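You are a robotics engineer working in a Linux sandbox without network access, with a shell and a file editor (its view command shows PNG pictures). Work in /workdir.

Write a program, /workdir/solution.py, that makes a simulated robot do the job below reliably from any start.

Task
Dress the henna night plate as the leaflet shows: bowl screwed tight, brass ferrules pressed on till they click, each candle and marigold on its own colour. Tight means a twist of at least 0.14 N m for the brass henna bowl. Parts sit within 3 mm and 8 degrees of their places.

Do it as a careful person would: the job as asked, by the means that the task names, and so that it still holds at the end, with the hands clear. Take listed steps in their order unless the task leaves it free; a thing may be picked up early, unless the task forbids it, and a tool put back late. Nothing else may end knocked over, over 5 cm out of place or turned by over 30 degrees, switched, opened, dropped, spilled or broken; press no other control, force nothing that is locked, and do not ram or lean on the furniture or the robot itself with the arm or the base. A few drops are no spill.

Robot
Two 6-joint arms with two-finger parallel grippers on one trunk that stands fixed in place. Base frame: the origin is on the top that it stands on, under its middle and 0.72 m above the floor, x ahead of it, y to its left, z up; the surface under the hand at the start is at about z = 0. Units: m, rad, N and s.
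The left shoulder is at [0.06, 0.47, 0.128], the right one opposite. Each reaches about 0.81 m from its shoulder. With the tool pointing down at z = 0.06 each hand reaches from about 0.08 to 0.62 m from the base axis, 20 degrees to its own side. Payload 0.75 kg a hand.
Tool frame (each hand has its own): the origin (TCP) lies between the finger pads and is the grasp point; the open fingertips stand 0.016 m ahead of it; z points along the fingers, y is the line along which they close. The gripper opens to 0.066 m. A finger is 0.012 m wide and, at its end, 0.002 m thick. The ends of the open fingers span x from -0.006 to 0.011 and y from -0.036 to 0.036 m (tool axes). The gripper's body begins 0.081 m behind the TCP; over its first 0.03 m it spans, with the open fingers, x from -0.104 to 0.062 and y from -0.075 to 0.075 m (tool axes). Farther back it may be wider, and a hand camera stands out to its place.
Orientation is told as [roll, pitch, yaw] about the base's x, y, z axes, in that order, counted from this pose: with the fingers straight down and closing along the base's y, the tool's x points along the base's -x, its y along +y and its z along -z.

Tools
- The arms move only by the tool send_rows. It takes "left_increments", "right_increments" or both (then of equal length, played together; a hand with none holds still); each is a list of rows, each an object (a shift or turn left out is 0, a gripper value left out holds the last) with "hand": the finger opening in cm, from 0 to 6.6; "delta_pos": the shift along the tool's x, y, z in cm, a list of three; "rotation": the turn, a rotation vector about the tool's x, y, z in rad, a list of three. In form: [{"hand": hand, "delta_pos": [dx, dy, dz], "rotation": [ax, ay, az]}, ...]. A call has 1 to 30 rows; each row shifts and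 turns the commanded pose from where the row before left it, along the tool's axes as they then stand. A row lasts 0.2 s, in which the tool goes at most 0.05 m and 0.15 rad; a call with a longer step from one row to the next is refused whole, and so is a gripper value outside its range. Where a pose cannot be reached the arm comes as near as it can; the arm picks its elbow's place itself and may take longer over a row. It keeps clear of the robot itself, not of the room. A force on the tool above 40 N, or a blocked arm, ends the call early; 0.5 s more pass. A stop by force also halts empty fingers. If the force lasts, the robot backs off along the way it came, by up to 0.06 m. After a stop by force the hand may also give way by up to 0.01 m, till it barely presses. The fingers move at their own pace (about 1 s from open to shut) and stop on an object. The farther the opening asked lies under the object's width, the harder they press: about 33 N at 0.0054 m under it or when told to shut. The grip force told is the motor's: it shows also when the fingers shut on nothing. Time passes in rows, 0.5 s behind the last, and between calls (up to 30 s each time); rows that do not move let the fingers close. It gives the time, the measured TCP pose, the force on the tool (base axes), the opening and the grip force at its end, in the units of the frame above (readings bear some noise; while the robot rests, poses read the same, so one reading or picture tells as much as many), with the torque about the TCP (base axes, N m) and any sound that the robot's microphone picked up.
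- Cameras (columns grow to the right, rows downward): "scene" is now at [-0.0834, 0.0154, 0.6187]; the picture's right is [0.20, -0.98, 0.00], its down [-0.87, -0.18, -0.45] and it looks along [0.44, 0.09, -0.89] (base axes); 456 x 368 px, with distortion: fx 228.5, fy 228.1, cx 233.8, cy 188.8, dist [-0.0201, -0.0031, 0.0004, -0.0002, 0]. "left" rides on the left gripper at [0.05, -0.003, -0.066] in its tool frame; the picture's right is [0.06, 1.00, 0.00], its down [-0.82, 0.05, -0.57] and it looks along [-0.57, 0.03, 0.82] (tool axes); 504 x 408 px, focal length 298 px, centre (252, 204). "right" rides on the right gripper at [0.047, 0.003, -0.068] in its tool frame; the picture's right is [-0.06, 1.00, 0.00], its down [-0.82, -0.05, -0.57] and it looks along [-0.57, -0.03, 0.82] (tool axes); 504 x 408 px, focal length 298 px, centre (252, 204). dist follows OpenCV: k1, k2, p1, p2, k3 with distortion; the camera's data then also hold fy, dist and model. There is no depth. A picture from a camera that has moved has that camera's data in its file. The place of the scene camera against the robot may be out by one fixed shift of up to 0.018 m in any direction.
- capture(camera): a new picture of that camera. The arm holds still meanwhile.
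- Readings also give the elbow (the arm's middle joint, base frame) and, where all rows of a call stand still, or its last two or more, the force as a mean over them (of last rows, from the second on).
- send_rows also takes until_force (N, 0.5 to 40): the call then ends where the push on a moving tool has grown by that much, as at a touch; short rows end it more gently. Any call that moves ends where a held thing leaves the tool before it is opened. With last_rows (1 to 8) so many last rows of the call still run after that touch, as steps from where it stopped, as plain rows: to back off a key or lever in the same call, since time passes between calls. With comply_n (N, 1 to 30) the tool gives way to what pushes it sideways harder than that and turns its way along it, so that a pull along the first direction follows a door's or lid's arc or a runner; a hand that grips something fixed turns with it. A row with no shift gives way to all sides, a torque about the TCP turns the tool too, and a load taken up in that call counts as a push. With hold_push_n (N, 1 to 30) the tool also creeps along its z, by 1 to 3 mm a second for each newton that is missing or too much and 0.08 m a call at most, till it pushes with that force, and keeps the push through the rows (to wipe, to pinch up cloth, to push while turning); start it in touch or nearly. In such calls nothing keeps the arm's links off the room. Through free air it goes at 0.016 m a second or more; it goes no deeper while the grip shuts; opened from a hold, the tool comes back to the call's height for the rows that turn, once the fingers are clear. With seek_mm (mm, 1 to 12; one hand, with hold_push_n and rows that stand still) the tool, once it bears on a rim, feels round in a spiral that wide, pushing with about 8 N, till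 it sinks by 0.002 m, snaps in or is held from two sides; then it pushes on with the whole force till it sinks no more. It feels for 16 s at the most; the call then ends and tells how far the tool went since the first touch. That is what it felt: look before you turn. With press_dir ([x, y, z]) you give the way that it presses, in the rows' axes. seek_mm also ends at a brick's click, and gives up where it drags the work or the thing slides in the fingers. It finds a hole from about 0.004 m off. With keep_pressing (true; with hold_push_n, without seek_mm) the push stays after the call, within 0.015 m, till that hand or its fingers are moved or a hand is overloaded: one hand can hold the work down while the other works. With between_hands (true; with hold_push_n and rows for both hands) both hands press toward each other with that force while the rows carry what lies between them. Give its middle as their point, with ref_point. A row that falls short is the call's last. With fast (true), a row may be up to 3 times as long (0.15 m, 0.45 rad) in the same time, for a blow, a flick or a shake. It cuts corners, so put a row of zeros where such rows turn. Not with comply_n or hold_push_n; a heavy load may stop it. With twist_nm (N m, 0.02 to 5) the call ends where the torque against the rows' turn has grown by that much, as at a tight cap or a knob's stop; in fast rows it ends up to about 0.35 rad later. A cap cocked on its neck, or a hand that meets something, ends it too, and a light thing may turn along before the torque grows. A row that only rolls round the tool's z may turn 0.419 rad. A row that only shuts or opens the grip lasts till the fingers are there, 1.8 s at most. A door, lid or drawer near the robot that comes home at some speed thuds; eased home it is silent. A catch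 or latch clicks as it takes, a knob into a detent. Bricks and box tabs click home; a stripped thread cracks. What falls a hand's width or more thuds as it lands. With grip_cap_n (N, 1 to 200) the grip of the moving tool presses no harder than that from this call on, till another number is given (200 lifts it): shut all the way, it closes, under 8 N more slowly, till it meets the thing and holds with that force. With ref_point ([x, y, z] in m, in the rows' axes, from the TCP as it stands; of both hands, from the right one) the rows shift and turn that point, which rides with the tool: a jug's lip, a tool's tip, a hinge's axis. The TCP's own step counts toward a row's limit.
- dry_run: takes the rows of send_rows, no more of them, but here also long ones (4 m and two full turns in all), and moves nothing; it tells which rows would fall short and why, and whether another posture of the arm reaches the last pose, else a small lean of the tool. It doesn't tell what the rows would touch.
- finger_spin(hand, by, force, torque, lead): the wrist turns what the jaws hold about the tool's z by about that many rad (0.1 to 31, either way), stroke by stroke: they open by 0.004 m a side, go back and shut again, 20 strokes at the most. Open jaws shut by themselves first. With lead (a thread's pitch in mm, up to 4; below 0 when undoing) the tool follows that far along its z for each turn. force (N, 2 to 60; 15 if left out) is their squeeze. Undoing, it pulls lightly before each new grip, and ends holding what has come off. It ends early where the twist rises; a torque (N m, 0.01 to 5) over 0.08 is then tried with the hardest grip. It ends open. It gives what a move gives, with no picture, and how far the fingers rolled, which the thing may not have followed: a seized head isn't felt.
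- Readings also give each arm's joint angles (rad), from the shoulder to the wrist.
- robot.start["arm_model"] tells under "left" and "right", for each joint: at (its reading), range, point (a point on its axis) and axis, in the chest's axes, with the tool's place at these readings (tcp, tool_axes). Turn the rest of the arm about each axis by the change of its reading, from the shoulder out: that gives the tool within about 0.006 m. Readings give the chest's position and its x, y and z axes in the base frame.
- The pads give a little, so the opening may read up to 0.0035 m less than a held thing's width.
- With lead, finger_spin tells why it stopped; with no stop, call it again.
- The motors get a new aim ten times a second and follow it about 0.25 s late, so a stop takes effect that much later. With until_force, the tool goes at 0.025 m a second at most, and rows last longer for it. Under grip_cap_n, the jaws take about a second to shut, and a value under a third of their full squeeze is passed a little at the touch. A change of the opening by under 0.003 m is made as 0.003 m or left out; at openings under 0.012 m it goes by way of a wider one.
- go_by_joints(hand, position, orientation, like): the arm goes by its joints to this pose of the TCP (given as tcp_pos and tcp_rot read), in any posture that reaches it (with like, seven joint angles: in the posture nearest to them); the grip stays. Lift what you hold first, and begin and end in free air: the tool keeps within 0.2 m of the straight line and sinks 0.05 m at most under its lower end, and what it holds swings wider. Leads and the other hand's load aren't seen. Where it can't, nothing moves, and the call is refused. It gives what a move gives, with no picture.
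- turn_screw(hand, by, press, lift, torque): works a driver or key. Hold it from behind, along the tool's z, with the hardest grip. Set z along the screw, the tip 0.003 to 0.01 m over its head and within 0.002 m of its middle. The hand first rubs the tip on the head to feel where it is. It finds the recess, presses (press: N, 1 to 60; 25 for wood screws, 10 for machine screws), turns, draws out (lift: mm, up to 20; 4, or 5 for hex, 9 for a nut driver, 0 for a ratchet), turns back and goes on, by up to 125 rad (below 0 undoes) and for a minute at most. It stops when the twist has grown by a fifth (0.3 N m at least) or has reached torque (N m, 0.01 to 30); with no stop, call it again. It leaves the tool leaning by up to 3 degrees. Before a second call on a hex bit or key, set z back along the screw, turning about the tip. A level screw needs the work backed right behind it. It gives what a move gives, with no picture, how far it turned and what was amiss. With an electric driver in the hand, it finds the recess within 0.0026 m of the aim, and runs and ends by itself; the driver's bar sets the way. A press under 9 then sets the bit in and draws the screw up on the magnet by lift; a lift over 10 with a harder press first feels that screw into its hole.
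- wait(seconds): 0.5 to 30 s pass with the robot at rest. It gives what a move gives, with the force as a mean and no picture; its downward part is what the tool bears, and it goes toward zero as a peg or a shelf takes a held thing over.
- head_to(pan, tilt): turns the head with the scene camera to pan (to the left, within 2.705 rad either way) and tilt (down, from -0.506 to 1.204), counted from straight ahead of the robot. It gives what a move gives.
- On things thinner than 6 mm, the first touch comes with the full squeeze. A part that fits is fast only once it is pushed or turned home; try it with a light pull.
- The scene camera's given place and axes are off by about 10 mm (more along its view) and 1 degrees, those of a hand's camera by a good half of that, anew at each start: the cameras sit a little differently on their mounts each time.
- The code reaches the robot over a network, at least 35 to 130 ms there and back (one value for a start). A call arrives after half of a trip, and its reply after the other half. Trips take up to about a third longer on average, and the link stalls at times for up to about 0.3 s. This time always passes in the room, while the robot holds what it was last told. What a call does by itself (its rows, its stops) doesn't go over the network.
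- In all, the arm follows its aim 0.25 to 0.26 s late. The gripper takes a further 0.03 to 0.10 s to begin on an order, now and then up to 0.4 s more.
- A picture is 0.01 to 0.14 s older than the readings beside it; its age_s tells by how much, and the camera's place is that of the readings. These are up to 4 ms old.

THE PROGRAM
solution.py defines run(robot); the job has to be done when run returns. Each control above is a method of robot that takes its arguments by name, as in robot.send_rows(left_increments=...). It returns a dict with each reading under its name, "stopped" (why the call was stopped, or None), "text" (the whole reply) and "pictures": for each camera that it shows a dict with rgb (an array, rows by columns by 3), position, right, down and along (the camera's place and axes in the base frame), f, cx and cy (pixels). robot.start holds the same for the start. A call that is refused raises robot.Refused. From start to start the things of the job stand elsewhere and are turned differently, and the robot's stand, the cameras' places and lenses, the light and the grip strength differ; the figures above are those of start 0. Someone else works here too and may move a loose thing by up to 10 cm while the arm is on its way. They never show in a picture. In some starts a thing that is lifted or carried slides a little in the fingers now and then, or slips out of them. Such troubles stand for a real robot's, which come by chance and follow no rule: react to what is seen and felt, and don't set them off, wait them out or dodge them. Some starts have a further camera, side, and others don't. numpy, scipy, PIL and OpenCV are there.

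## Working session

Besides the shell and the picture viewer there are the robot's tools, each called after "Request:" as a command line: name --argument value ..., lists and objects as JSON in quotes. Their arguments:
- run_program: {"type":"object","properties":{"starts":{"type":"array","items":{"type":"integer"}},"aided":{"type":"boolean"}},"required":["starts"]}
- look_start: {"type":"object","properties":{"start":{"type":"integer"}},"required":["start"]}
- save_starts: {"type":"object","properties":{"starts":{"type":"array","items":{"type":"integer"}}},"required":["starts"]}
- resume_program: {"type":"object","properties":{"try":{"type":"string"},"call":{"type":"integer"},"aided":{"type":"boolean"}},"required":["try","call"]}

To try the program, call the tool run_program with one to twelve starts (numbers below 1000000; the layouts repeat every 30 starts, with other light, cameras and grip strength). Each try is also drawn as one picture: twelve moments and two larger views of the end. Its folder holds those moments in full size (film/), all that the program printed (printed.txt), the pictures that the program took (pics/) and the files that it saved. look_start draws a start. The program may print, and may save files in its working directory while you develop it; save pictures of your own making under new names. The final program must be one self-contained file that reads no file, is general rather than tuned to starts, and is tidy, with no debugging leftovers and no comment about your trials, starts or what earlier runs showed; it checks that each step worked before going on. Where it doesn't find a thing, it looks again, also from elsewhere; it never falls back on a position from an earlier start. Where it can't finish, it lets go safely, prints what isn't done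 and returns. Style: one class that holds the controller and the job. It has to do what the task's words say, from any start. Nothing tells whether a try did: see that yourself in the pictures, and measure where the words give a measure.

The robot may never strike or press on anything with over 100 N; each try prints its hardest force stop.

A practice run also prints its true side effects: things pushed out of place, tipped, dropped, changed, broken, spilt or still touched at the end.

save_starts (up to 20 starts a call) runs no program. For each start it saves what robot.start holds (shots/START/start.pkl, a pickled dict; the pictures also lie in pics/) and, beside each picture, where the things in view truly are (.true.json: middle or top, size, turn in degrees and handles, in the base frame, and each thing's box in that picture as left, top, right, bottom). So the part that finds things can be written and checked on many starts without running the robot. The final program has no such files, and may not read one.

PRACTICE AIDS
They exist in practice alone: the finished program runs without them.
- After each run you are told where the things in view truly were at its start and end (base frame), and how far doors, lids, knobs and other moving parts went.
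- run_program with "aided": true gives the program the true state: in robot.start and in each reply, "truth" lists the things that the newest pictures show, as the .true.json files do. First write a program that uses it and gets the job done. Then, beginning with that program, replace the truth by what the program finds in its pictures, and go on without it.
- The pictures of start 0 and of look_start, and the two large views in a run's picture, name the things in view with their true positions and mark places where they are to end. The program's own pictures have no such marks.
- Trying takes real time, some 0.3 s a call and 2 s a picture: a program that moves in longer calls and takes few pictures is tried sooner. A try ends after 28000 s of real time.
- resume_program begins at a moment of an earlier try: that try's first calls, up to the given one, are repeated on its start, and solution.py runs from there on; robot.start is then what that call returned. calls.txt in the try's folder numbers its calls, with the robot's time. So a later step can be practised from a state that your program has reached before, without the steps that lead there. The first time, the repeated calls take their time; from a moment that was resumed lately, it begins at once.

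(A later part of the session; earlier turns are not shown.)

View /workdir/dev/s0_scene.png

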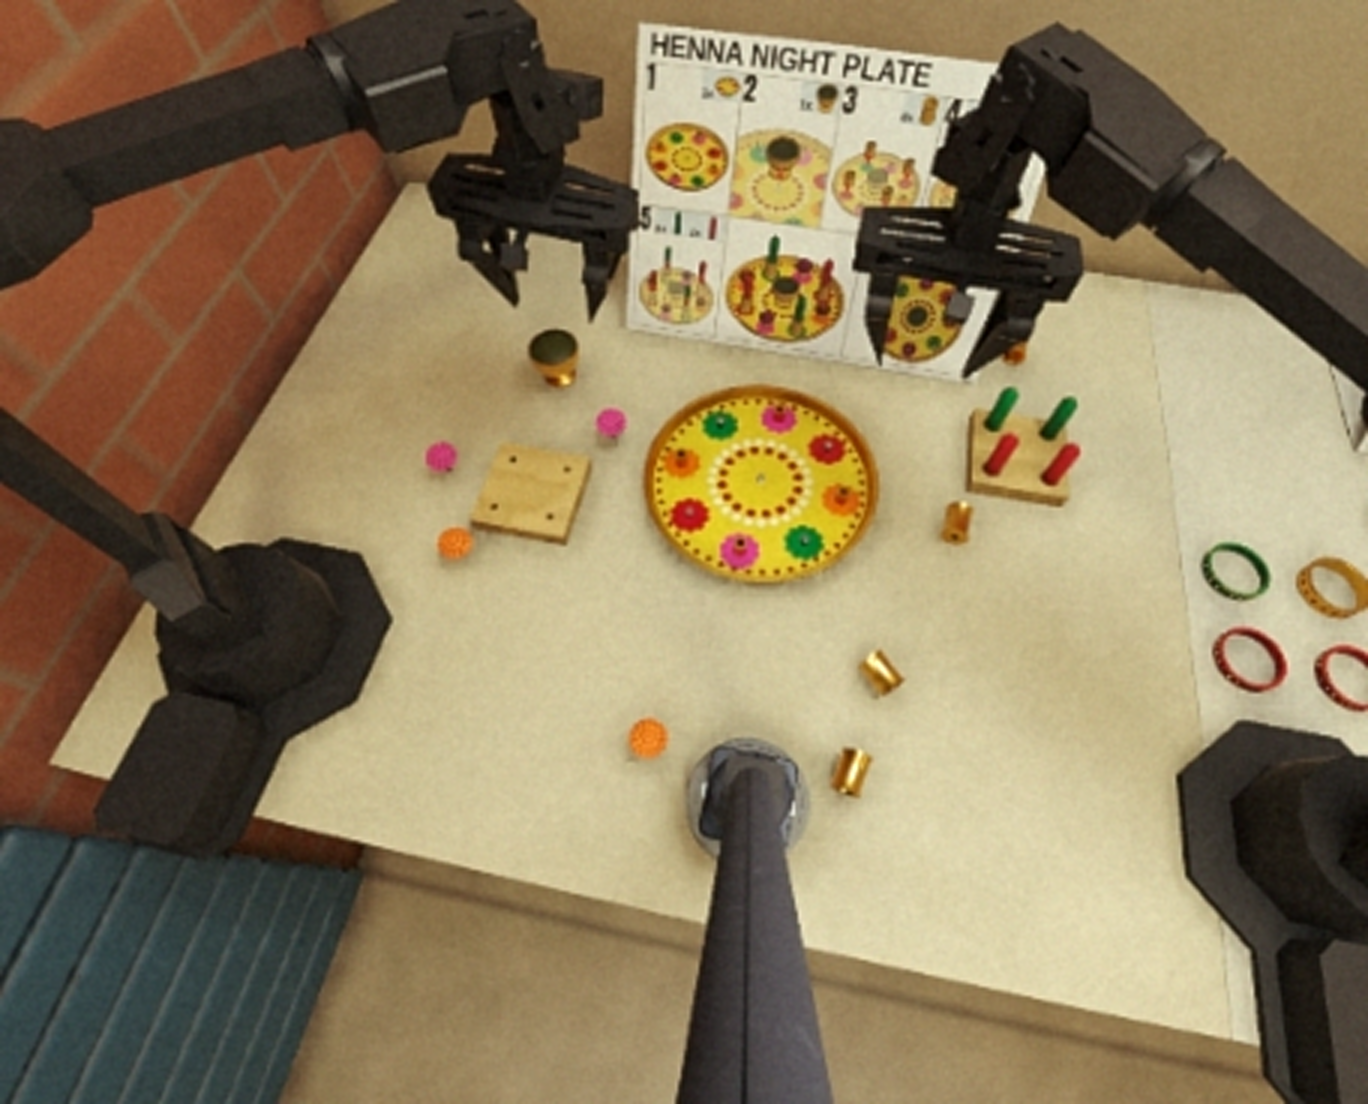

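View /workdir/dev/m0.png

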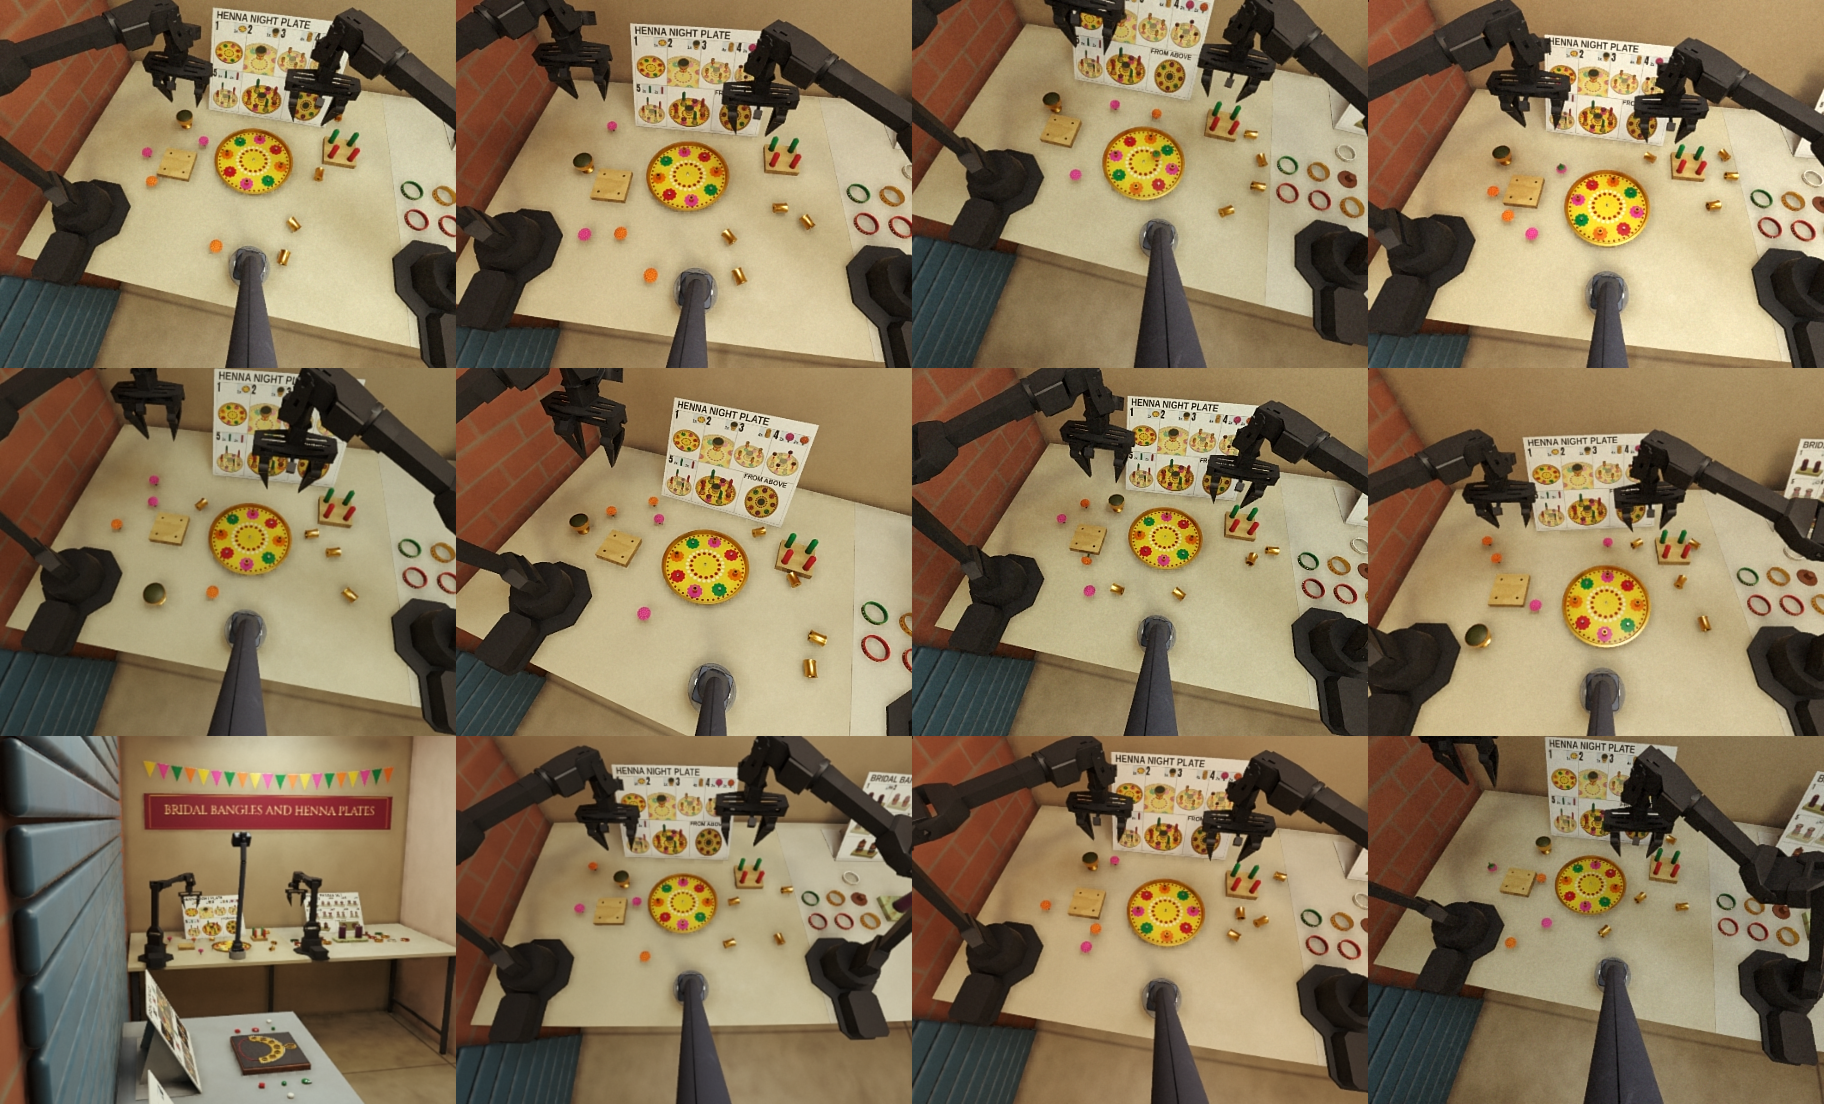

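View /workdir/dev/m1.png

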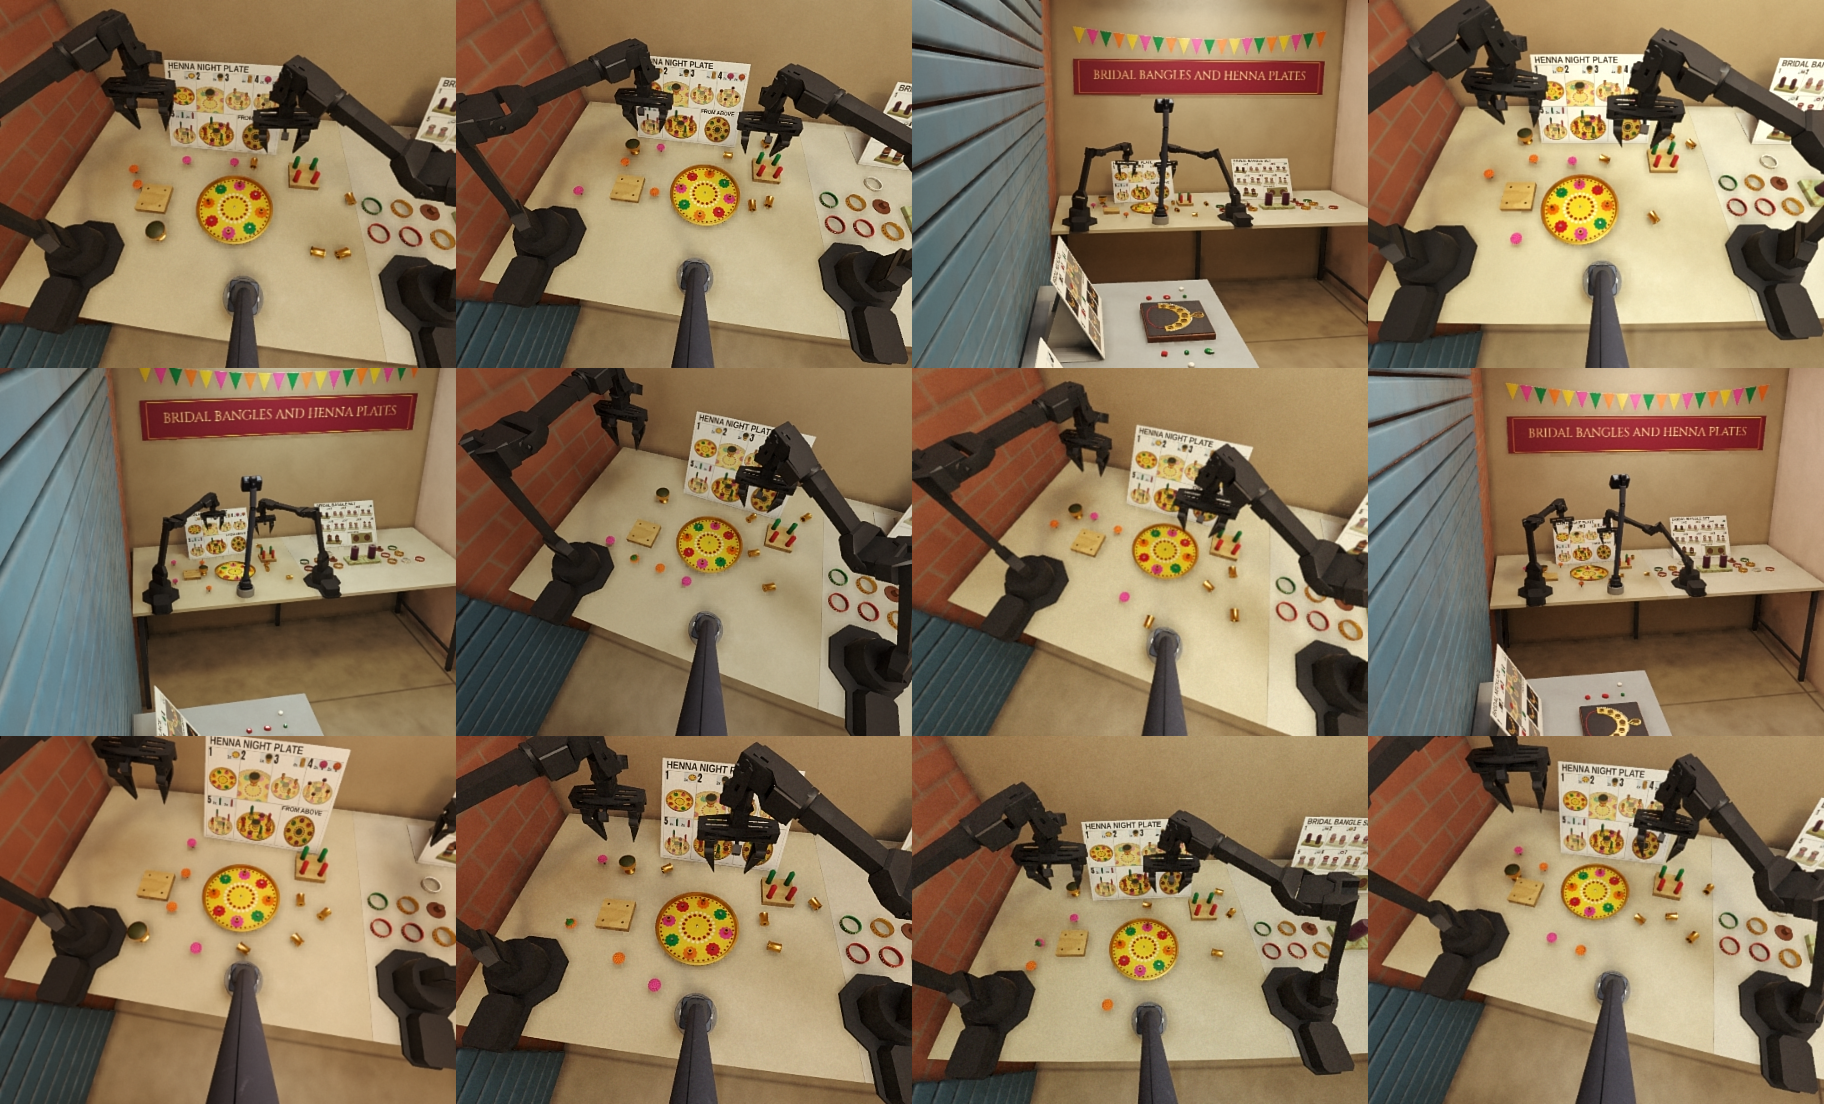

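```bash
cd /workdir; for s in 8 20; do for c in scene side; do cat shots/$s/pics/000_$c.json; echo; done; python3 -c "
import pickle
d=pickle.load(open('shots/$s/start.pkl','rb')); print(d['text'])"; done
python3 - <<'E'
import json,glob
for s in range(30):
    T={}
    for f in glob.glob(f'shots/{s}/pics/*.true.json'):
        for t in json.load(open(f))['things']:
            T[(t['name'],tuple(t['centre']))]=t
    print('---',s)
    for nm in ['henna night plate','brass henna bowl','plastic marigold','candle ferrule','candle','leaflet']:
        L=[t for k,t in T.items() if k[0]==nm]
        if nm=='candle': L=L[:1]
        print(' ',nm[-8:],' '.join('(%.3f,%.3f,%.3f y%d t%d)'%(*t['centre'],t['yaw'],t['tilt']) for t in L))
E
```

```text
{"position": [-2.7411, 0.522, 0.8097], "right": [-0.1692, -0.9856, 0.0], "down": [-0.2064, 0.0354, -0.9778], "along": [0.9637, -0.1655, -0.2094], "f": 498.4, "cx": 233.8, "cy": 188.8, "fy": 497.7, "dist": [-0.0201, -0.0031, 0.0004, -0.0002, 0], "model": "radial", "age_s": 0.087}
{"position": [-2.3214, 0.5184, 1.5225], "right": [-0.1934, -0.9811, 0.0], "down": [-0.4517, 0.089, -0.8877], "along": [0.8709, -0.1717, -0.4604], "f": 711.7, "cx": 329.1, "cy": 259.1, "fy": 712.4, "dist": [0.0075, 0.0104, -0.0012, 0.0001, 0], "model": "radial", "age_s": 0.087}
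t: 0.0
left_tcp_pos: [0.3464, 0.2333, 0.2433]
left_tcp_rot: [0.01, 0.011, -0.003]
left_force: [-0.1, -0.5, 0.1]
left_moment: [0.0, 0.01, -0.02]
left_opening: 0.066
left_grasp_force: 0.0
left_joint angles: [0.691, 0.052, 0.0, 1.457, 0.0, 1.646, 0.686]
left_elbow: [0.118, 0.4219, 0.4249]
right_tcp_pos: [0.3958, -0.4711, 0.2393]
right_tcp_rot: [-0.002, 0.013, 0.0]
right_force: [0.2, -0.8, -0.4]
right_moment: [-0.02, 0.02, 0.03]
right_opening: 0.066
right_grasp_force: 0.0
right_joint angles: [-0.003, -0.07, 0.0, 1.614, -0.002, 1.609, -0.003]
right_elbow: [0.099, -0.4698, 0.4311]
chest position: [0.0001, 0.0, 0.128]
chest axes: [[1.0, 0.0, 0.0], [0.0, 1.0, 0.0], [0.0, 0.0, 1.0]]
{"position": [-0.0885, 0.0111, 0.6144], "right": [0.1536, -0.9881, 0.0], "down": [-0.9045, -0.1406, -0.4027], "along": [0.3979, 0.0619, -0.9154], "f": 220.7, "cx": 233.8, "cy": 188.8, "fy": 220.4, "dist": [-0.0201, -0.0031, 0.0004, -0.0002, 0], "model": "radial", "age_s": 0.047}
{"position": [-2.3304, 0.4993, 1.3829], "right": [-0.2019, -0.9794, 0.0], "down": [-0.4233, 0.0873, -0.9018], "along": [0.8832, -0.1821, -0.4322], "f": 711.7, "cx": 329.1, "cy": 259.1, "fy": 712.4, "dist": [0.0075, 0.0104, -0.0012, 0.0001, 0], "model": "radial", "age_s": 0.051}
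t: 0.0
left_tcp_pos: [0.3231, 0.2656, 0.2964]
left_tcp_rot: [0.01, 0.01, -0.002]
left_force: [0.8, 0.0, -0.8]
left_moment: [-0.01, -0.02, 0.02]
left_opening: 0.066
left_grasp_force: 0.1
left_joint angles: [0.661, -0.054, 0.0, 1.407, -0.002, 1.805, 0.658]
left_elbow: [0.0941, 0.444, 0.4309]
right_tcp_pos: [0.3954, -0.4703, 0.2028]
right_tcp_rot: [-0.002, 0.016, -0.002]
right_force: [-0.4, -0.1, 0.6]
right_moment: [0.01, 0.03, 0.02]
right_opening: 0.066
right_grasp_force: 0.0
right_joint angles: [0.0, -0.066, 0.0, 1.733, -0.002, 1.491, 0.002]
right_elbow: [0.1, -0.4701, 0.4309]
chest position: [-0.0001, 0.0001, 0.128]
chest axes: [[1.0, 0.0, 0.0], [0.0, 1.0, 0.0], [0.0, 0.0, 1.0]]
head pan, tilt: [0.154, 1.157]
--- 0
  ht plate (0.331,0.043,0.011 y-94 t0)
  nna bowl (0.435,0.299,0.025 y15 t0)
  marigold (0.036,0.092,0.018 y-154 t0) (0.361,0.214,0.018 y175 t0) (0.185,0.327,0.018 y64 t0) (0.281,0.379,0.018 y12 t0)
   ferrule (0.139,-0.102,0.013 y-135 t91) (0.576,-0.224,0.013 y172 t91) (0.314,-0.164,0.013 y-8 t91) (0.045,-0.084,0.013 y168 t91)
  candle (0.385,-0.195,0.039 y180 t0)
  leaflet (0.613,0.029,0.133 y-91 t0)
--- 1
  ht plate (0.330,0.058,0.011 y-76 t0)
  nna bowl (0.321,0.372,0.025 y-98 t0)
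  marigold (0.024,0.109,0.018 y-53 t0) (0.104,0.299,0.018 y69 t0) (0.118,0.207,0.018 y-28 t0) (0.486,0.334,0.018 y156 t0)
   ferrule (0.243,-0.210,0.013 y-83 t91) (0.208,-0.281,0.013 y-150 t91) (0.143,-0.074,0.013 y41 t91) (0.048,-0.101,0.013 y27 t91)
  candle (0.385,-0.195,0.039 y180 t0)
  leaflet (0.606,0.051,0.133 y-91 t0)
--- 2
  ht plate (0.221,0.092,0.011 y-1 t0)
  nna bowl (0.352,0.431,0.025 y41 t0)
  marigold (0.249,0.060,0.022 y-100 t180) (0.397,0.233,0.018 y35 t0) (0.395,0.091,0.018 y-30 t0) (0.124,0.271,0.018 y121 t0)
   ferrule (0.221,-0.253,0.013 y91 t91) (0.312,-0.260,0.013 y17 t91) (0.400,-0.221,0.013 y96 t91) (0.122,-0.170,0.013 y-58 t91)
  candle (0.385,-0.095,0.039 y180 t0)
  leaflet (0.589,0.205,0.133 y-89 t0)
--- 3
  ht plate (0.245,0.022,0.011 y173 t0)
  nna bowl (0.379,0.374,0.025 y-44 t0)
  marigold (0.247,0.361,0.018 y-114 t0) (0.361,0.180,0.018 y-103 t180) (0.174,0.292,0.018 y131 t0) (0.129,0.213,0.018 y-90 t0)
   ferrule (0.475,-0.356,0.013 y28 t91) (0.275,-0.290,0.013 y105 t91) (0.436,-0.105,0.013 y56 t91) (0.390,-0.362,0.013 y92 t91)
  candle (0.385,-0.195,0.039 y180 t0)
  leaflet (0.609,0.054,0.133 y-94 t0)
--- 4
  ht plate (0.277,0.028,0.011 y-88 t0)
  nna bowl (0.050,0.242,0.025 y33 t0)
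  marigold (0.246,0.435,0.018 y29 t0) (0.348,0.353,0.018 y-8 t0) (0.085,0.099,0.018 y86 t0) (0.438,0.380,0.018 y74 t0)
   ferrule (0.141,-0.259,0.013 y-130 t91) (0.316,-0.154,0.013 y108 t91) (0.370,0.200,0.013 y-29 t91) (0.263,-0.217,0.013 y-75 t91)
  candle (0.385,-0.195,0.039 y180 t0)
  leaflet (0.614,-0.014,0.133 y-89 t0)
--- 5
  ht plate (0.302,0.116,0.011 y-90 t0)
  nna bowl (0.292,0.523,0.025 y-99 t0)
  marigold (0.378,0.465,0.018 y170 t0) (0.102,0.209,0.018 y-26 t0) (0.468,0.356,0.018 y-39 t0) (0.403,0.306,0.018 y67 t0)
   ferrule (0.197,-0.206,0.013 y84 t91) (0.472,-0.003,0.013 y-52 t91) (0.120,-0.198,0.013 y-168 t91) (0.339,-0.130,0.013 y35 t91)
  candle (0.385,-0.095,0.039 y-180 t0)
  leaflet 
--- 6
  ht plate (0.324,0.023,0.011 y-85 t0)
  nna bowl (0.420,0.215,0.025 y57 t0)
  marigold (0.402,0.331,0.018 y-147 t0) (0.086,0.210,0.018 y-6 t0) (0.189,0.254,0.016 y-139 t84) (0.320,0.388,0.018 y-81 t0)
   ferrule (0.109,0.134,0.013 y-103 t91) (0.287,-0.260,0.013 y158 t91) (0.129,-0.046,0.013 y-122 t91) (0.333,-0.327,0.013 y94 t91)
  candle (0.385,-0.195,0.039 y180 t0)
  leaflet (0.622,0.002,0.133 y-87 t0)
--- 7
  ht plate (0.229,-0.008,0.011 y-93 t0)
  nna bowl (0.121,0.314,0.025 y-179 t0)
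  marigold (0.442,0.390,0.018 y-15 t0) (0.438,-0.014,0.018 y-112 t0) (0.370,0.339,0.018 y3 t0) (0.212,0.187,0.018 y83 t0)
   ferrule (0.440,-0.304,0.013 y44 t91) (0.167,-0.271,0.013 y-174 t91) (0.442,-0.110,0.013 y123 t91) (0.295,-0.230,0.013 y-34 t91)
  candle (0.385,-0.195,0.039 y180 t0)
  leaflet (0.613,0.036,0.133 y-86 t0)
--- 8
  ht plate (0.231,-0.006,0.011 y-20 t0)
  nna bowl (0.196,0.423,0.025 y114 t0)
  marigold (0.421,0.425,0.018 y89 t0) (0.437,0.369,0.018 y-145 t0) (0.393,0.214,0.018 y-126 t0) (0.103,0.202,0.018 y-121 t0)
   ferrule (0.260,-0.289,0.013 y-152 t91) (0.116,-0.237,0.013 y134 t91) (0.423,0.092,0.013 y-90 t91) (0.557,-0.316,0.013 y-75 t91)
  candle (0.385,-0.195,0.039 y-180 t0)
  leaflet 
--- 9
  ht plate (0.305,0.025,0.011 y-90 t0)
  nna bowl (0.389,0.247,0.025 y-83 t0)
  marigold (0.458,0.372,0.018 y-93 t0) (0.269,0.380,0.018 y26 t0) (0.098,0.139,0.018 y-62 t0) (0.296,0.185,0.018 y126 t0)
   ferrule (0.302,-0.157,0.013 y-75 t91) (0.352,-0.360,0.013 y94 t91) (0.143,-0.126,0.013 y-73 t91) (0.157,-0.292,0.013 y13 t91)
  candle (0.385,-0.195,0.039 y180 t0)
  leaflet (0.612,0.048,0.133 y-92 t0)
--- 10
  ht plate (0.276,0.019,0.011 y-171 t0)
  nna bowl (0.427,0.302,0.025 y-159 t0)
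  marigold (0.230,0.399,0.018 y12 t0) (0.111,0.231,0.018 y-156 t0) (0.172,0.219,0.018 y15 t0) (0.447,0.222,0.018 y-174 t0)
   ferrule (0.218,-0.194,0.013 y64 t91) (0.471,-0.361,0.013 y-104 t91) (0.297,-0.218,0.013 y-177 t91) (0.277,-0.279,0.013 y-57 t91)
  candle (0.385,-0.195,0.039 y180 t0)
  leaflet (0.617,0.038,0.133 y-88 t0)
--- 11
  ht plate (0.305,0.125,0.011 y-90 t0)
  nna bowl (0.431,0.327,0.025 y-94 t0)
  marigold (0.042,0.315,0.018 y53 t0) (0.125,0.227,0.018 y-117 t0) (0.287,0.295,0.018 y-42 t0) (0.310,0.493,0.018 y15 t180)
   ferrule (0.267,-0.192,0.013 y-74 t91) (0.276,-0.052,0.013 y143 t91) (0.134,0.045,0.013 y145 t91) (0.565,-0.146,0.013 y62 t91)
  candle (0.385,-0.095,0.039 y-180 t0)
  leaflet (0.617,0.123,0.133 y-87 t0)
--- 12
  ht plate (0.264,0.054,0.011 y-95 t0)
  nna bowl (0.145,0.272,0.025 y132 t0)
  marigold (0.305,0.395,0.018 y22 t0) (0.440,0.074,0.018 y-22 t0) (0.369,0.434,0.018 y155 t0) (0.431,0.251,0.018 y114 t0)
   ferrule (0.143,-0.201,0.013 y83 t91) (0.335,-0.326,0.013 y10 t91) (0.147,-0.272,0.013 y113 t91) (0.451,0.004,0.013 y177 t91)
  candle (0.385,-0.145,0.039 y180 t0)
  leaflet (0.607,0.130,0.133 y-91 t0)
--- 13
  ht plate (0.286,-0.002,0.011 y-6 t0)
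  nna bowl (0.448,0.303,0.025 y164 t0)
  marigold (0.372,0.315,0.018 y-127 t0) (0.224,0.439,0.018 y106 t0) (0.256,0.173,0.018 y90 t0) (0.463,0.195,0.018 y-137 t0)
   ferrule (0.277,-0.227,0.013 y164 t91) (0.255,-0.168,0.013 y-177 t91) (0.471,-0.078,0.013 y-92 t91) (0.556,-0.232,0.013 y-161 t91)
  candle (0.385,-0.195,0.039 y180 t0)
  leaflet (0.623,0.102,0.133 y-90 t0)
--- 14
  ht plate (0.312,0.027,0.011 y-86 t0)
  nna bowl (0.491,0.324,0.025 y-67 t0)
  marigold (0.368,0.387,0.018 y-142 t0) (0.372,0.312,0.018 y-98 t180)
   ferrule (0.418,-0.147,0.013 y-8 t91) (0.367,-0.362,0.013 y179 t91) (0.111,-0.230,0.013 y76 t91) (0.229,-0.141,0.013 y-173 t91)
  candle (0.385,-0.195,0.039 y180 t0)
  leaflet (0.601,0.042,0.133 y-85 t0)
--- 15
  ht plate (0.226,0.070,0.011 y94 t0)
  nna bowl (0.523,0.294,0.025 y62 t0)
  marigold (0.414,0.246,0.018 y54 t0) (0.117,0.248,0.018 y-142 t0) (0.348,0.392,0.018 y30 t0) (0.404,0.105,0.018 y-14 t0)
   ferrule (0.420,-0.013,0.013 y-118 t91) (0.186,-0.163,0.013 y27 t91) (0.497,-0.351,0.013 y-147 t91) (0.542,-0.277,0.013 y-144 t91)
  candle (0.385,-0.195,0.039 y180 t0)
  leaflet (0.604,0.025,0.133 y-90 t0)
--- 16
  ht plate (0.270,0.010,0.011 y-93 t0)
  nna bowl (0.281,0.202,0.025 y64 t0)
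  marigold (0.390,0.198,0.018 y92 t0) (0.425,0.371,0.018 y123 t0) (0.062,0.198,0.018 y176 t0) (0.178,0.380,0.018 y-134 t0)
   ferrule (0.255,-0.187,0.013 y-6 t91) (0.122,-0.290,0.013 y-86 t91) (0.318,-0.198,0.013 y-37 t91) (0.590,-0.213,0.013 y52 t91)
  candle (0.385,-0.195,0.039 y180 t0)
  leaflet (0.601,0.067,0.133 y-85 t0)
--- 17
  ht plate (0.305,0.075,0.011 y-90 t0)
  nna bowl (0.457,0.323,0.025 y-150 t0)
  marigold (0.142,0.204,0.018 y-37 t0) (0.187,0.424,0.018 y77 t0) (0.152,0.311,0.018 y40 t180) (0.126,0.103,0.018 y172 t0)
   ferrule (0.473,-0.054,0.013 y-32 t91) (0.200,-0.164,0.013 y-61 t91) (0.314,-0.092,0.013 y-60 t91) (0.550,-0.267,0.013 y139 t91)
  candle (0.385,-0.145,0.039 y180 t0)
  leaflet (0.612,0.043,0.133 y-92 t0)
--- 18
  ht plate (0.330,0.087,0.011 y-93 t0)
  nna bowl (0.382,0.486,0.025 y106 t0)
  marigold (0.297,0.540,0.018 y-64 t0) (0.101,0.159,0.018 y128 t0) (0.351,0.286,0.018 y2 t0) (0.385,0.406,0.018 y-157 t0)
   ferrule (0.229,-0.092,0.013 y-128 t91) (0.054,0.062,0.013 y176 t91) (0.157,-0.184,0.013 y-172 t91) (0.309,-0.164,0.013 y12 t91)
  candle (0.385,-0.095,0.039 y180 t0)
  leaflet (0.602,0.103,0.133 y-92 t0)
--- 19
  ht plate (0.305,0.118,0.011 y-89 t0)
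  nna bowl (0.365,0.409,0.025 y20 t0)
  marigold (0.448,0.293,0.018 y-68 t0) (0.401,0.526,0.018 y-154 t0) (0.098,0.192,0.018 y102 t0) (0.267,0.487,0.018 y-96 t0)
   ferrule (0.229,-0.246,0.013 y66 t91) (0.229,-0.077,0.013 y70 t91) (0.551,-0.219,0.013 y-15 t91)
  candle (0.385,-0.095,0.039 y180 t0)
  leaflet (0.608,0.116,0.133 y-86 t0)
--- 20
  ht plate (0.268,0.044,0.011 y-90 t0)
  nna bowl (0.089,0.316,0.025 y-40 t0)
  marigold (0.319,0.236,0.018 y3 t0) (0.070,0.144,0.018 y-12 t0) (0.188,0.247,0.018 y-24 t0) (0.450,0.247,0.018 y-164 t0)
   ferrule (0.281,-0.145,0.013 y3 t91) (0.241,-0.218,0.013 y-43 t91) (0.092,0.011,0.013 y-118 t91) (0.144,-0.140,0.013 y44 t91)
  candle (0.385,-0.145,0.039 y-180 t0)
  leaflet 
--- 21
  ht plate (0.256,0.023,0.011 y-7 t0)
  nna bowl (0.457,0.282,0.025 y156 t0)
  marigold (0.217,0.403,0.018 y159 t180) (0.062,0.112,0.018 y126 t0) (0.122,0.223,0.018 y145 t0) (0.476,0.381,0.018 y125 t0)
   ferrule (0.380,-0.342,0.013 y-151 t91) (0.213,-0.202,0.013 y-99 t91) (0.469,0.151,0.013 y126 t91) (0.302,-0.177,0.013 y3 t91)
  candle (0.385,-0.195,0.039 y-180 t0)
  leaflet (0.615,-0.028,0.133 y-93 t0)
--- 22
  ht plate (0.247,0.014,0.011 y81 t0)
  nna bowl (0.520,0.315,0.025 y98 t0)
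  marigold (0.047,0.124,0.018 y105 t0) (0.260,0.396,0.020 y-172 t131) (0.173,0.393,0.018 y18 t0) (0.370,0.285,0.018 y-145 t0)
   ferrule (0.508,-0.314,0.013 y-113 t91) (0.217,-0.244,0.013 y-102 t91) (0.438,-0.001,0.013 y-105 t91) (0.392,-0.337,0.013 y138 t91)
  candle (0.385,-0.195,0.039 y180 t0)
  leaflet (0.578,0.024,0.133 y-88 t0)
--- 23
  ht plate (0.333,0.133,0.011 y-88 t0)
  nna bowl (0.326,0.445,0.025 y174 t0)
  marigold (0.384,0.349,0.018 y102 t0) (0.442,0.479,0.018 y-49 t0) (0.093,0.118,0.018 y-87 t0) (0.112,0.218,0.018 y54 t0)
   ferrule (0.433,-0.274,0.013 y152 t91) (0.222,-0.221,0.013 y143 t91) (0.249,-0.045,0.013 y59 t91) (0.285,-0.148,0.013 y106 t91)
  candle (0.385,-0.095,0.039 y180 t0)
  leaflet (0.599,0.116,0.133 y-85 t0)
--- 24
  ht plate (0.323,0.041,0.011 y-4 t0)
  nna bowl (0.421,0.331,0.025 y165 t0)
  marigold (0.059,0.241,0.018 y-166 t0) (0.334,0.244,0.018 y131 t0)
   ferrule (0.135,0.053,0.013 y-64 t91) (0.149,-0.171,0.013 y-44 t91) (0.479,-0.374,0.013 y-33 t91) (0.404,-0.152,0.013 y60 t91)
  candle (0.385,-0.195,0.039 y180 t0)
  leaflet (0.586,-0.033,0.133 y-88 t0)
--- 25
  ht plate (0.344,0.013,0.011 y-95 t0)
  nna bowl (0.409,0.302,0.025 y-4 t0)
  marigold (0.162,0.121,0.018 y134 t0) (0.494,0.324,0.018 y100 t0) (0.102,0.209,0.018 y-96 t0) (0.322,0.210,0.018 y147 t0)
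   ferrule (0.072,-0.096,0.013 y-66 t91) (0.535,-0.310,0.013 y-42 t91) (0.459,-0.325,0.013 y-170 t91) (0.142,-0.092,0.013 y-65 t91)
  candle (0.385,-0.195,0.039 y180 t0)
  leaflet (0.606,-0.004,0.133 y-94 t0)
--- 26
  ht plate (0.365,0.024,0.011 y-89 t0)
  nna bowl (0.363,0.426,0.025 y139 t0)
  marigold (0.196,-0.105,0.018 y-27 t0) (0.494,0.285,0.018 y-14 t0) (0.367,0.224,0.018 y-152 t0) (0.266,0.195,0.018 y36 t0)
   ferrule (0.077,-0.175,0.013 y-36 t91) (0.461,-0.297,0.013 y-27 t91) (0.318,-0.137,0.013 y23 t91) (0.148,-0.210,0.013 y40 t91)
  candle (0.385,-0.195,0.039 y180 t0)
  leaflet (0.629,-0.025,0.133 y-89 t0)
--- 27
  ht plate (0.364,0.021,0.011 y-90 t0)
  nna bowl (0.320,0.209,0.025 y-151 t0)
  marigold (0.275,0.426,0.018 y100 t0) (0.409,0.382,0.018 y150 t0) (0.148,0.163,0.018 y83 t0) (0.435,0.189,0.018 y-123 t0)
   ferrule (0.201,-0.030,0.013 y-3 t91) (0.337,-0.266,0.013 y87 t91) (0.529,-0.219,0.013 y84 t91) (0.284,-0.163,0.013 y-166 t91)
  candle (0.385,-0.145,0.039 y180 t0)
  leaflet (0.615,0.114,0.133 y-92 t0)
--- 28
  ht plate (0.329,0.010,0.011 y-89 t0)
  nna bowl (0.421,0.226,0.025 y-120 t0)
  marigold (0.406,0.318,0.018 y120 t0) (0.175,0.337,0.018 y-41 t0) (0.295,0.189,0.018 y-84 t0) (0.367,0.388,0.018 y-71 t0)
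   ferrule (0.564,-0.235,0.013 y-17 t91) (0.250,-0.221,0.013 y131 t91) (0.085,-0.054,0.013 y165 t91) (0.566,-0.301,0.013 y-96 t91)
  candle (0.385,-0.195,0.039 y180 t0)
  leaflet (0.615,0.061,0.133 y-92 t0)
--- 29
  ht plate (0.299,0.083,0.011 y0 t0)
  nna bowl (0.473,0.331,0.025 y31 t0)
  marigold (0.273,0.485,0.018 y-100 t0) (0.067,0.336,0.018 y36 t0) (0.081,0.242,0.018 y13 t0) (0.069,0.110,0.018 y42 t0)
   ferrule (0.435,-0.101,0.013 y-172 t91) (0.120,-0.172,0.013 y-115 t91) (0.275,-0.111,0.013 y-118 t91) (0.380,-0.102,0.013 y-92 t91)
  candle (0.385,-0.145,0.039 y180 t0)
  leaflet (0.585,-0.052,0.133 y-91 t0)
```

```bash
cd /workdir; cat > dev/base.py <<'E'
import numpy as np, cv2, pickle, time
from scipy.spatial.transform import Rotation as Rot
np.set_printoptions(precision=4, suppress=True, linewidth=160)
R0=np.diag([-1.,1,-1])
def rpy2R(r): return Rot.from_euler('xyz',r).as_matrix()@R0
def R2rpy(R): return Rot.from_matrix(R@R0).as_euler('xyz')
def rv(v): return Rot.from_rotvec(v).as_matrix()
def Rz(a): return rv([0,0,a])
def Ry(a): return rv([0,a,0])
def Rx(a): return rv([a,0,0])
class B:
    def __init__(s,robot):
        s.r=robot; s.last=robot.start; s.cmd={h:s.meas(h) for h in('left','right')}; s.log=[]
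    def meas(s,h): return np.array(s.last[h+'_tcp_pos']),rpy2R(s.last[h+'_tcp_rot'])
    def rows(s,h,p,R,step=0.04,rstep=0.14,hand=None,n=None):
        p0,Ra=s.cmd[h]
        w=Rot.from_matrix(Ra.T@R).as_rotvec(); d=np.array(p)-p0
        if n is None: n=max(1,int(np.ceil(max(np.linalg.norm(d)/step,np.linalg.norm(w)/rstep))))
        out=[]
        for i in range(n):
            Ri=Ra@rv(w*i/n)
            row={'delta_pos':list(100*Ri.T@d/n),'rotation':list(w/n)}
            if hand is not None: row['hand']=hand
            out.append(row)
        return out
    def move(s,h,p,R,step=0.04,rstep=0.14,hand=None,n=None,**kw):
        rows=s.rows(h,p,R,step,rstep,hand,n)
        for i in range(0,len(rows),30):
            s.last=s.r.send_rows(**{h+'_increments':rows[i:i+30]},**kw)
        s.cmd[h]=(np.array(p,float),R)
        s.show(h)
        return s.last
    def show(s,h,tag=''):
        p,R=s.meas(h); pc,Rc=s.cmd[h]
        print(tag,h,'t',s.last['t'],'p',p,'err mm',np.round(1000*(p-pc),1),'rot err',np.round(np.degrees(Rot.from_matrix(R@Rc.T).as_rotvec()),2),'F',s.last[h+'_force'],'M',s.last[h+'_moment'],'op',s.last[h+'_opening'],s.last[h+'_grasp_force'],'stop',s.last['stopped'],list(s.last.get('pictures',{})))
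    def cap(s,c,tag=''):
        r=s.r.capture(camera=c); s.log.append((tag,c,dict(r))); return r
    def save(s):
        pickle.dump(s.log,open('log.pkl','wb'))
E
cat > dev/e1.py <<'E'
def run(robot):
    b=B(robot)
    print(dir(robot))
    b.move('right',[0.3,-0.3,0.25],R0)
    print(b.last['text']); print(b.last.keys())
    for y in (0.15,0.03,-0.09):
        for z,x in((0.24,0.47),(0.14,0.43)):
            b.move('left',[x,y,z],Ry(-0.6)@R0)
            b.cap('left')
    b.move('left',[0.33,0.04,0.2],Ry(0.5)@R0); b.cap('left')
    b.move('left',[0.33,0.04,0.08],R0); b.cap('left')
    b.move('left',[0.33,0.04,0.2],R0)
    b.move('left',[0.36,0.214,0.15],R0)
    b.move('left',[0.345,0.214,0.06],R0); b.cap('left')
    b.move('left',[0.38,0.299,0.12],R0)
    b.move('left',[0.38,0.299,0.06],Ry(-0.3)@R0); b.cap('left')
    b.move('left',[0.3,0.3,0.2],R0)
    b.move('right',[0.3,-0.164,0.05],R0); b.cap('right')
    b.move('right',[0.3,-0.164,0.15],R0)
    r=b.cap('scene'); print(r['text']); print(r.keys())
    b.save()
E
cat dev/base.py dev/e1.py > solution.py
```

```text
(no output)
```

Request:
run_program --starts '[0]' --aided true

```text
start 0: the program ran to its end; ended at 26 s after 29 calls; force stops 1, the hardest at 40 N; side effects: none; picture: runs/004_start0/film.png
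truly, at the start (base frame, m): henna night plate middle [0.331, 0.043, 0.011], turned -94.0 degrees; candle middle [0.385, -0.195, 0.039], turned 180.0 degrees; plastic marigold middle [0.036, 0.092, 0.018], turned -154.0 degrees; candle middle [0.445, -0.195, 0.039], turned 180.0 degrees; plastic marigold middle [0.361, 0.214, 0.018], turned 175.0 degrees; candle middle [0.385, -0.255, 0.039], turned 180.0 degrees; plastic marigold middle [0.185, 0.327, 0.018], turned 64.0 degrees; candle middle [0.445, -0.255, 0.039], turned 180.0 degrees; plastic marigold middle [0.281, 0.379, 0.018], turned 12.0 degrees; brass henna bowl middle [0.435, 0.299, 0.025], turned 15.0 degrees; candle ferrule middle [0.139, -0.102, 0.013], turned -135.0 degrees; candle ferrule middle [0.576, -0.224, 0.013], turned 172.0 degrees; candle ferrule middle [0.314, -0.164, 0.013], turned -8.0 degrees; candle ferrule middle [0.045, -0.084, 0.013], turned 168.0 degrees; leaflet middle [0.613, 0.029, 0.133], turned -91.0 degrees; lac bangle middle [0.32, -0.445, 0.006], turned -90.0 degrees
truly, at the end (base frame, m): henna night plate middle [0.331, 0.043, 0.011], turned -94.0 degrees; candle middle [0.385, -0.195, 0.039], turned 180.0 degrees; plastic marigold middle [0.036, 0.092, 0.018], turned -154.0 degrees; candle middle [0.445, -0.195, 0.039], turned 180.0 degrees; plastic marigold middle [0.361, 0.214, 0.018], turned 175.0 degrees; candle middle [0.385, -0.255, 0.039], turned 180.0 degrees; plastic marigold middle [0.185, 0.327, 0.018], turned 64.0 degrees; candle middle [0.445, -0.255, 0.039], turned 180.0 degrees; plastic marigold middle [0.281, 0.379, 0.018], turned 12.0 degrees; brass henna bowl middle [0.435, 0.299, 0.025], turned 15.0 degrees; candle ferrule middle [0.139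, -0.102, 0.013], turned -135.0 degrees; candle ferrule middle [0.576, -0.224, 0.013], turned 172.0 degrees; candle ferrule middle [0.314, -0.164, 0.013], turned -8.0 degrees; candle ferrule middle [0.045, -0.084, 0.013], turned 168.0 degrees; lac bangle middle [0.32, -0.445, 0.006], turned -90.0 degrees; lac bangle middle [0.225, -0.445, 0.006], turned -90.0 degrees
 0.0 stop None []
 left t 6.6 p [0.4715 0.0307 0.2398] err mm [ 1.5  0.7 -0.2] rot err [0.33 0.17 0.11] F [-8.5, 13.3, -6.7] M [-0.09, -0.16, -0.09] op 0.0661 0.1 stop None []
 left t 7.9 p [0.4307 0.0291 0.1265] err mm [  0.7  -0.9 -13.5] rot err [1.24 1.08 0.14] F [8.7, -13.1, -0.8] M [0.12, 0.15, 0.07] op 0.0661 0.1 stop None []
 left t 9.2 p [ 0.4492 -0.0208  0.1817] err mm [-20.8  69.2 -58.3] rot err [0.33 0.06 0.11] F [-4.1, 7.8, -0.8] M [-0.08, -0.17, -0.06] op 0.0661 0.0 stop None []
 left t 10.6 p [ 0.4074 -0.0203  0.0675] err mm [-22.6  69.7 -72.5] rot err [1.58 0.96 0.08] F [8.1, -16.9, -0.8] M [0.09, 0.13, 0.11] op 0.0661 0.1 stop None []
 left t 12.8 p [0.3101 0.1071 0.1344] err mm [-19.9  67.1 -65.6] rot err [ 0.81 -0.28  0.19] F [9.5, -8.8, -0.4] M [-0.03, -0.22, 0.07] op 0.0661 0.1 stop None []
 left t 14.3 p [0.3075 0.1081 0.0227] err mm [-22.5  68.1 -57.3] rot err [ 0.17  0.57 -0.52] F [3.4, -5.4, 4.8] M [-0.09, 0.21, -0.07] op 0.0655 0.0 stop None []
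 left t 15.6 p [0.3071 0.1106 0.1309] err mm [-22.9  70.6 -69.1] rot err [ 1.2   0.69 -0.01] F [0.6, 0.4, -5.0] M [-0.15, -0.04, -0.01] op 0.0661 0.1 stop None []
 left t 17.2 p [0.3384 0.2806 0.0912] err mm [-21.6  66.6 -58.8] rot err [ 0.29  0.4  -0.12] F [7.0, -4.3, -0.8] M [0.13, 0.13, 0.02] op 0.0661 0.1 stop None []
 left t 18.7 p [0.3296 0.2807 0.0174] err mm [-15.4  66.7 -42.6] rot err [-0.8  -1.32 -0.01] F [-1.0, 1.7, 4.8] M [-0.37, -0.13, -0.03] op 0.0658 0.1 stop stopped in row 3 (left hand): the force on the tool passed its limit at 40 N (the readings are from after the stop); the commanded pose is now the measured one []
 left t 19.9 p [0.3593 0.3664 0.071 ] err mm [-20.7  67.4 -49. ] rot err [-0.4  -0.    0.17] F [0.8, 0.0, -5.1] M [0.03, -0.18, -0.02] op 0.0661 0.1 stop None []
 left t 21.1 p [0.3664 0.3644 0.022 ] err mm [-13.6  65.4 -38. ] rot err [-1.14 -0.93  0.84] F [0.8, -0.2, 4.1] M [0.03, 0.11, 0.07] op 0.0661 0.1 stop None []
 left t 22.8 p [0.2793 0.3691 0.1511] err mm [-20.7  69.1 -48.9] rot err [-0.51 -0.75  0.51] F [0.7, 0.1, -3.9] M [0.02, -0.15, 0.03] op 0.0661 0.0 stop None []
 right t 24.8 p [ 0.2995 -0.1651  0.0507] err mm [-0.5 -1.1  0.7] rot err [0.11 0.17 0.29] F [-3.7, -5.3, 0.6] M [-0.14, 0.1, -0.01] op 0.0661 0.0 stop None []
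 right t 26.0 p [ 0.2996 -0.1634  0.1405] err mm [-0.4  0.6 -9.5] rot err [-0.63  0.8   0.41] F [-0.6, 0.2, -4.1] M [0.14, -0.03, -0.02] op 0.0661 0.0 stop None []
taken
dict_keys(['stopped', 'text', 'taken', 'truth', 'pictures'])
```

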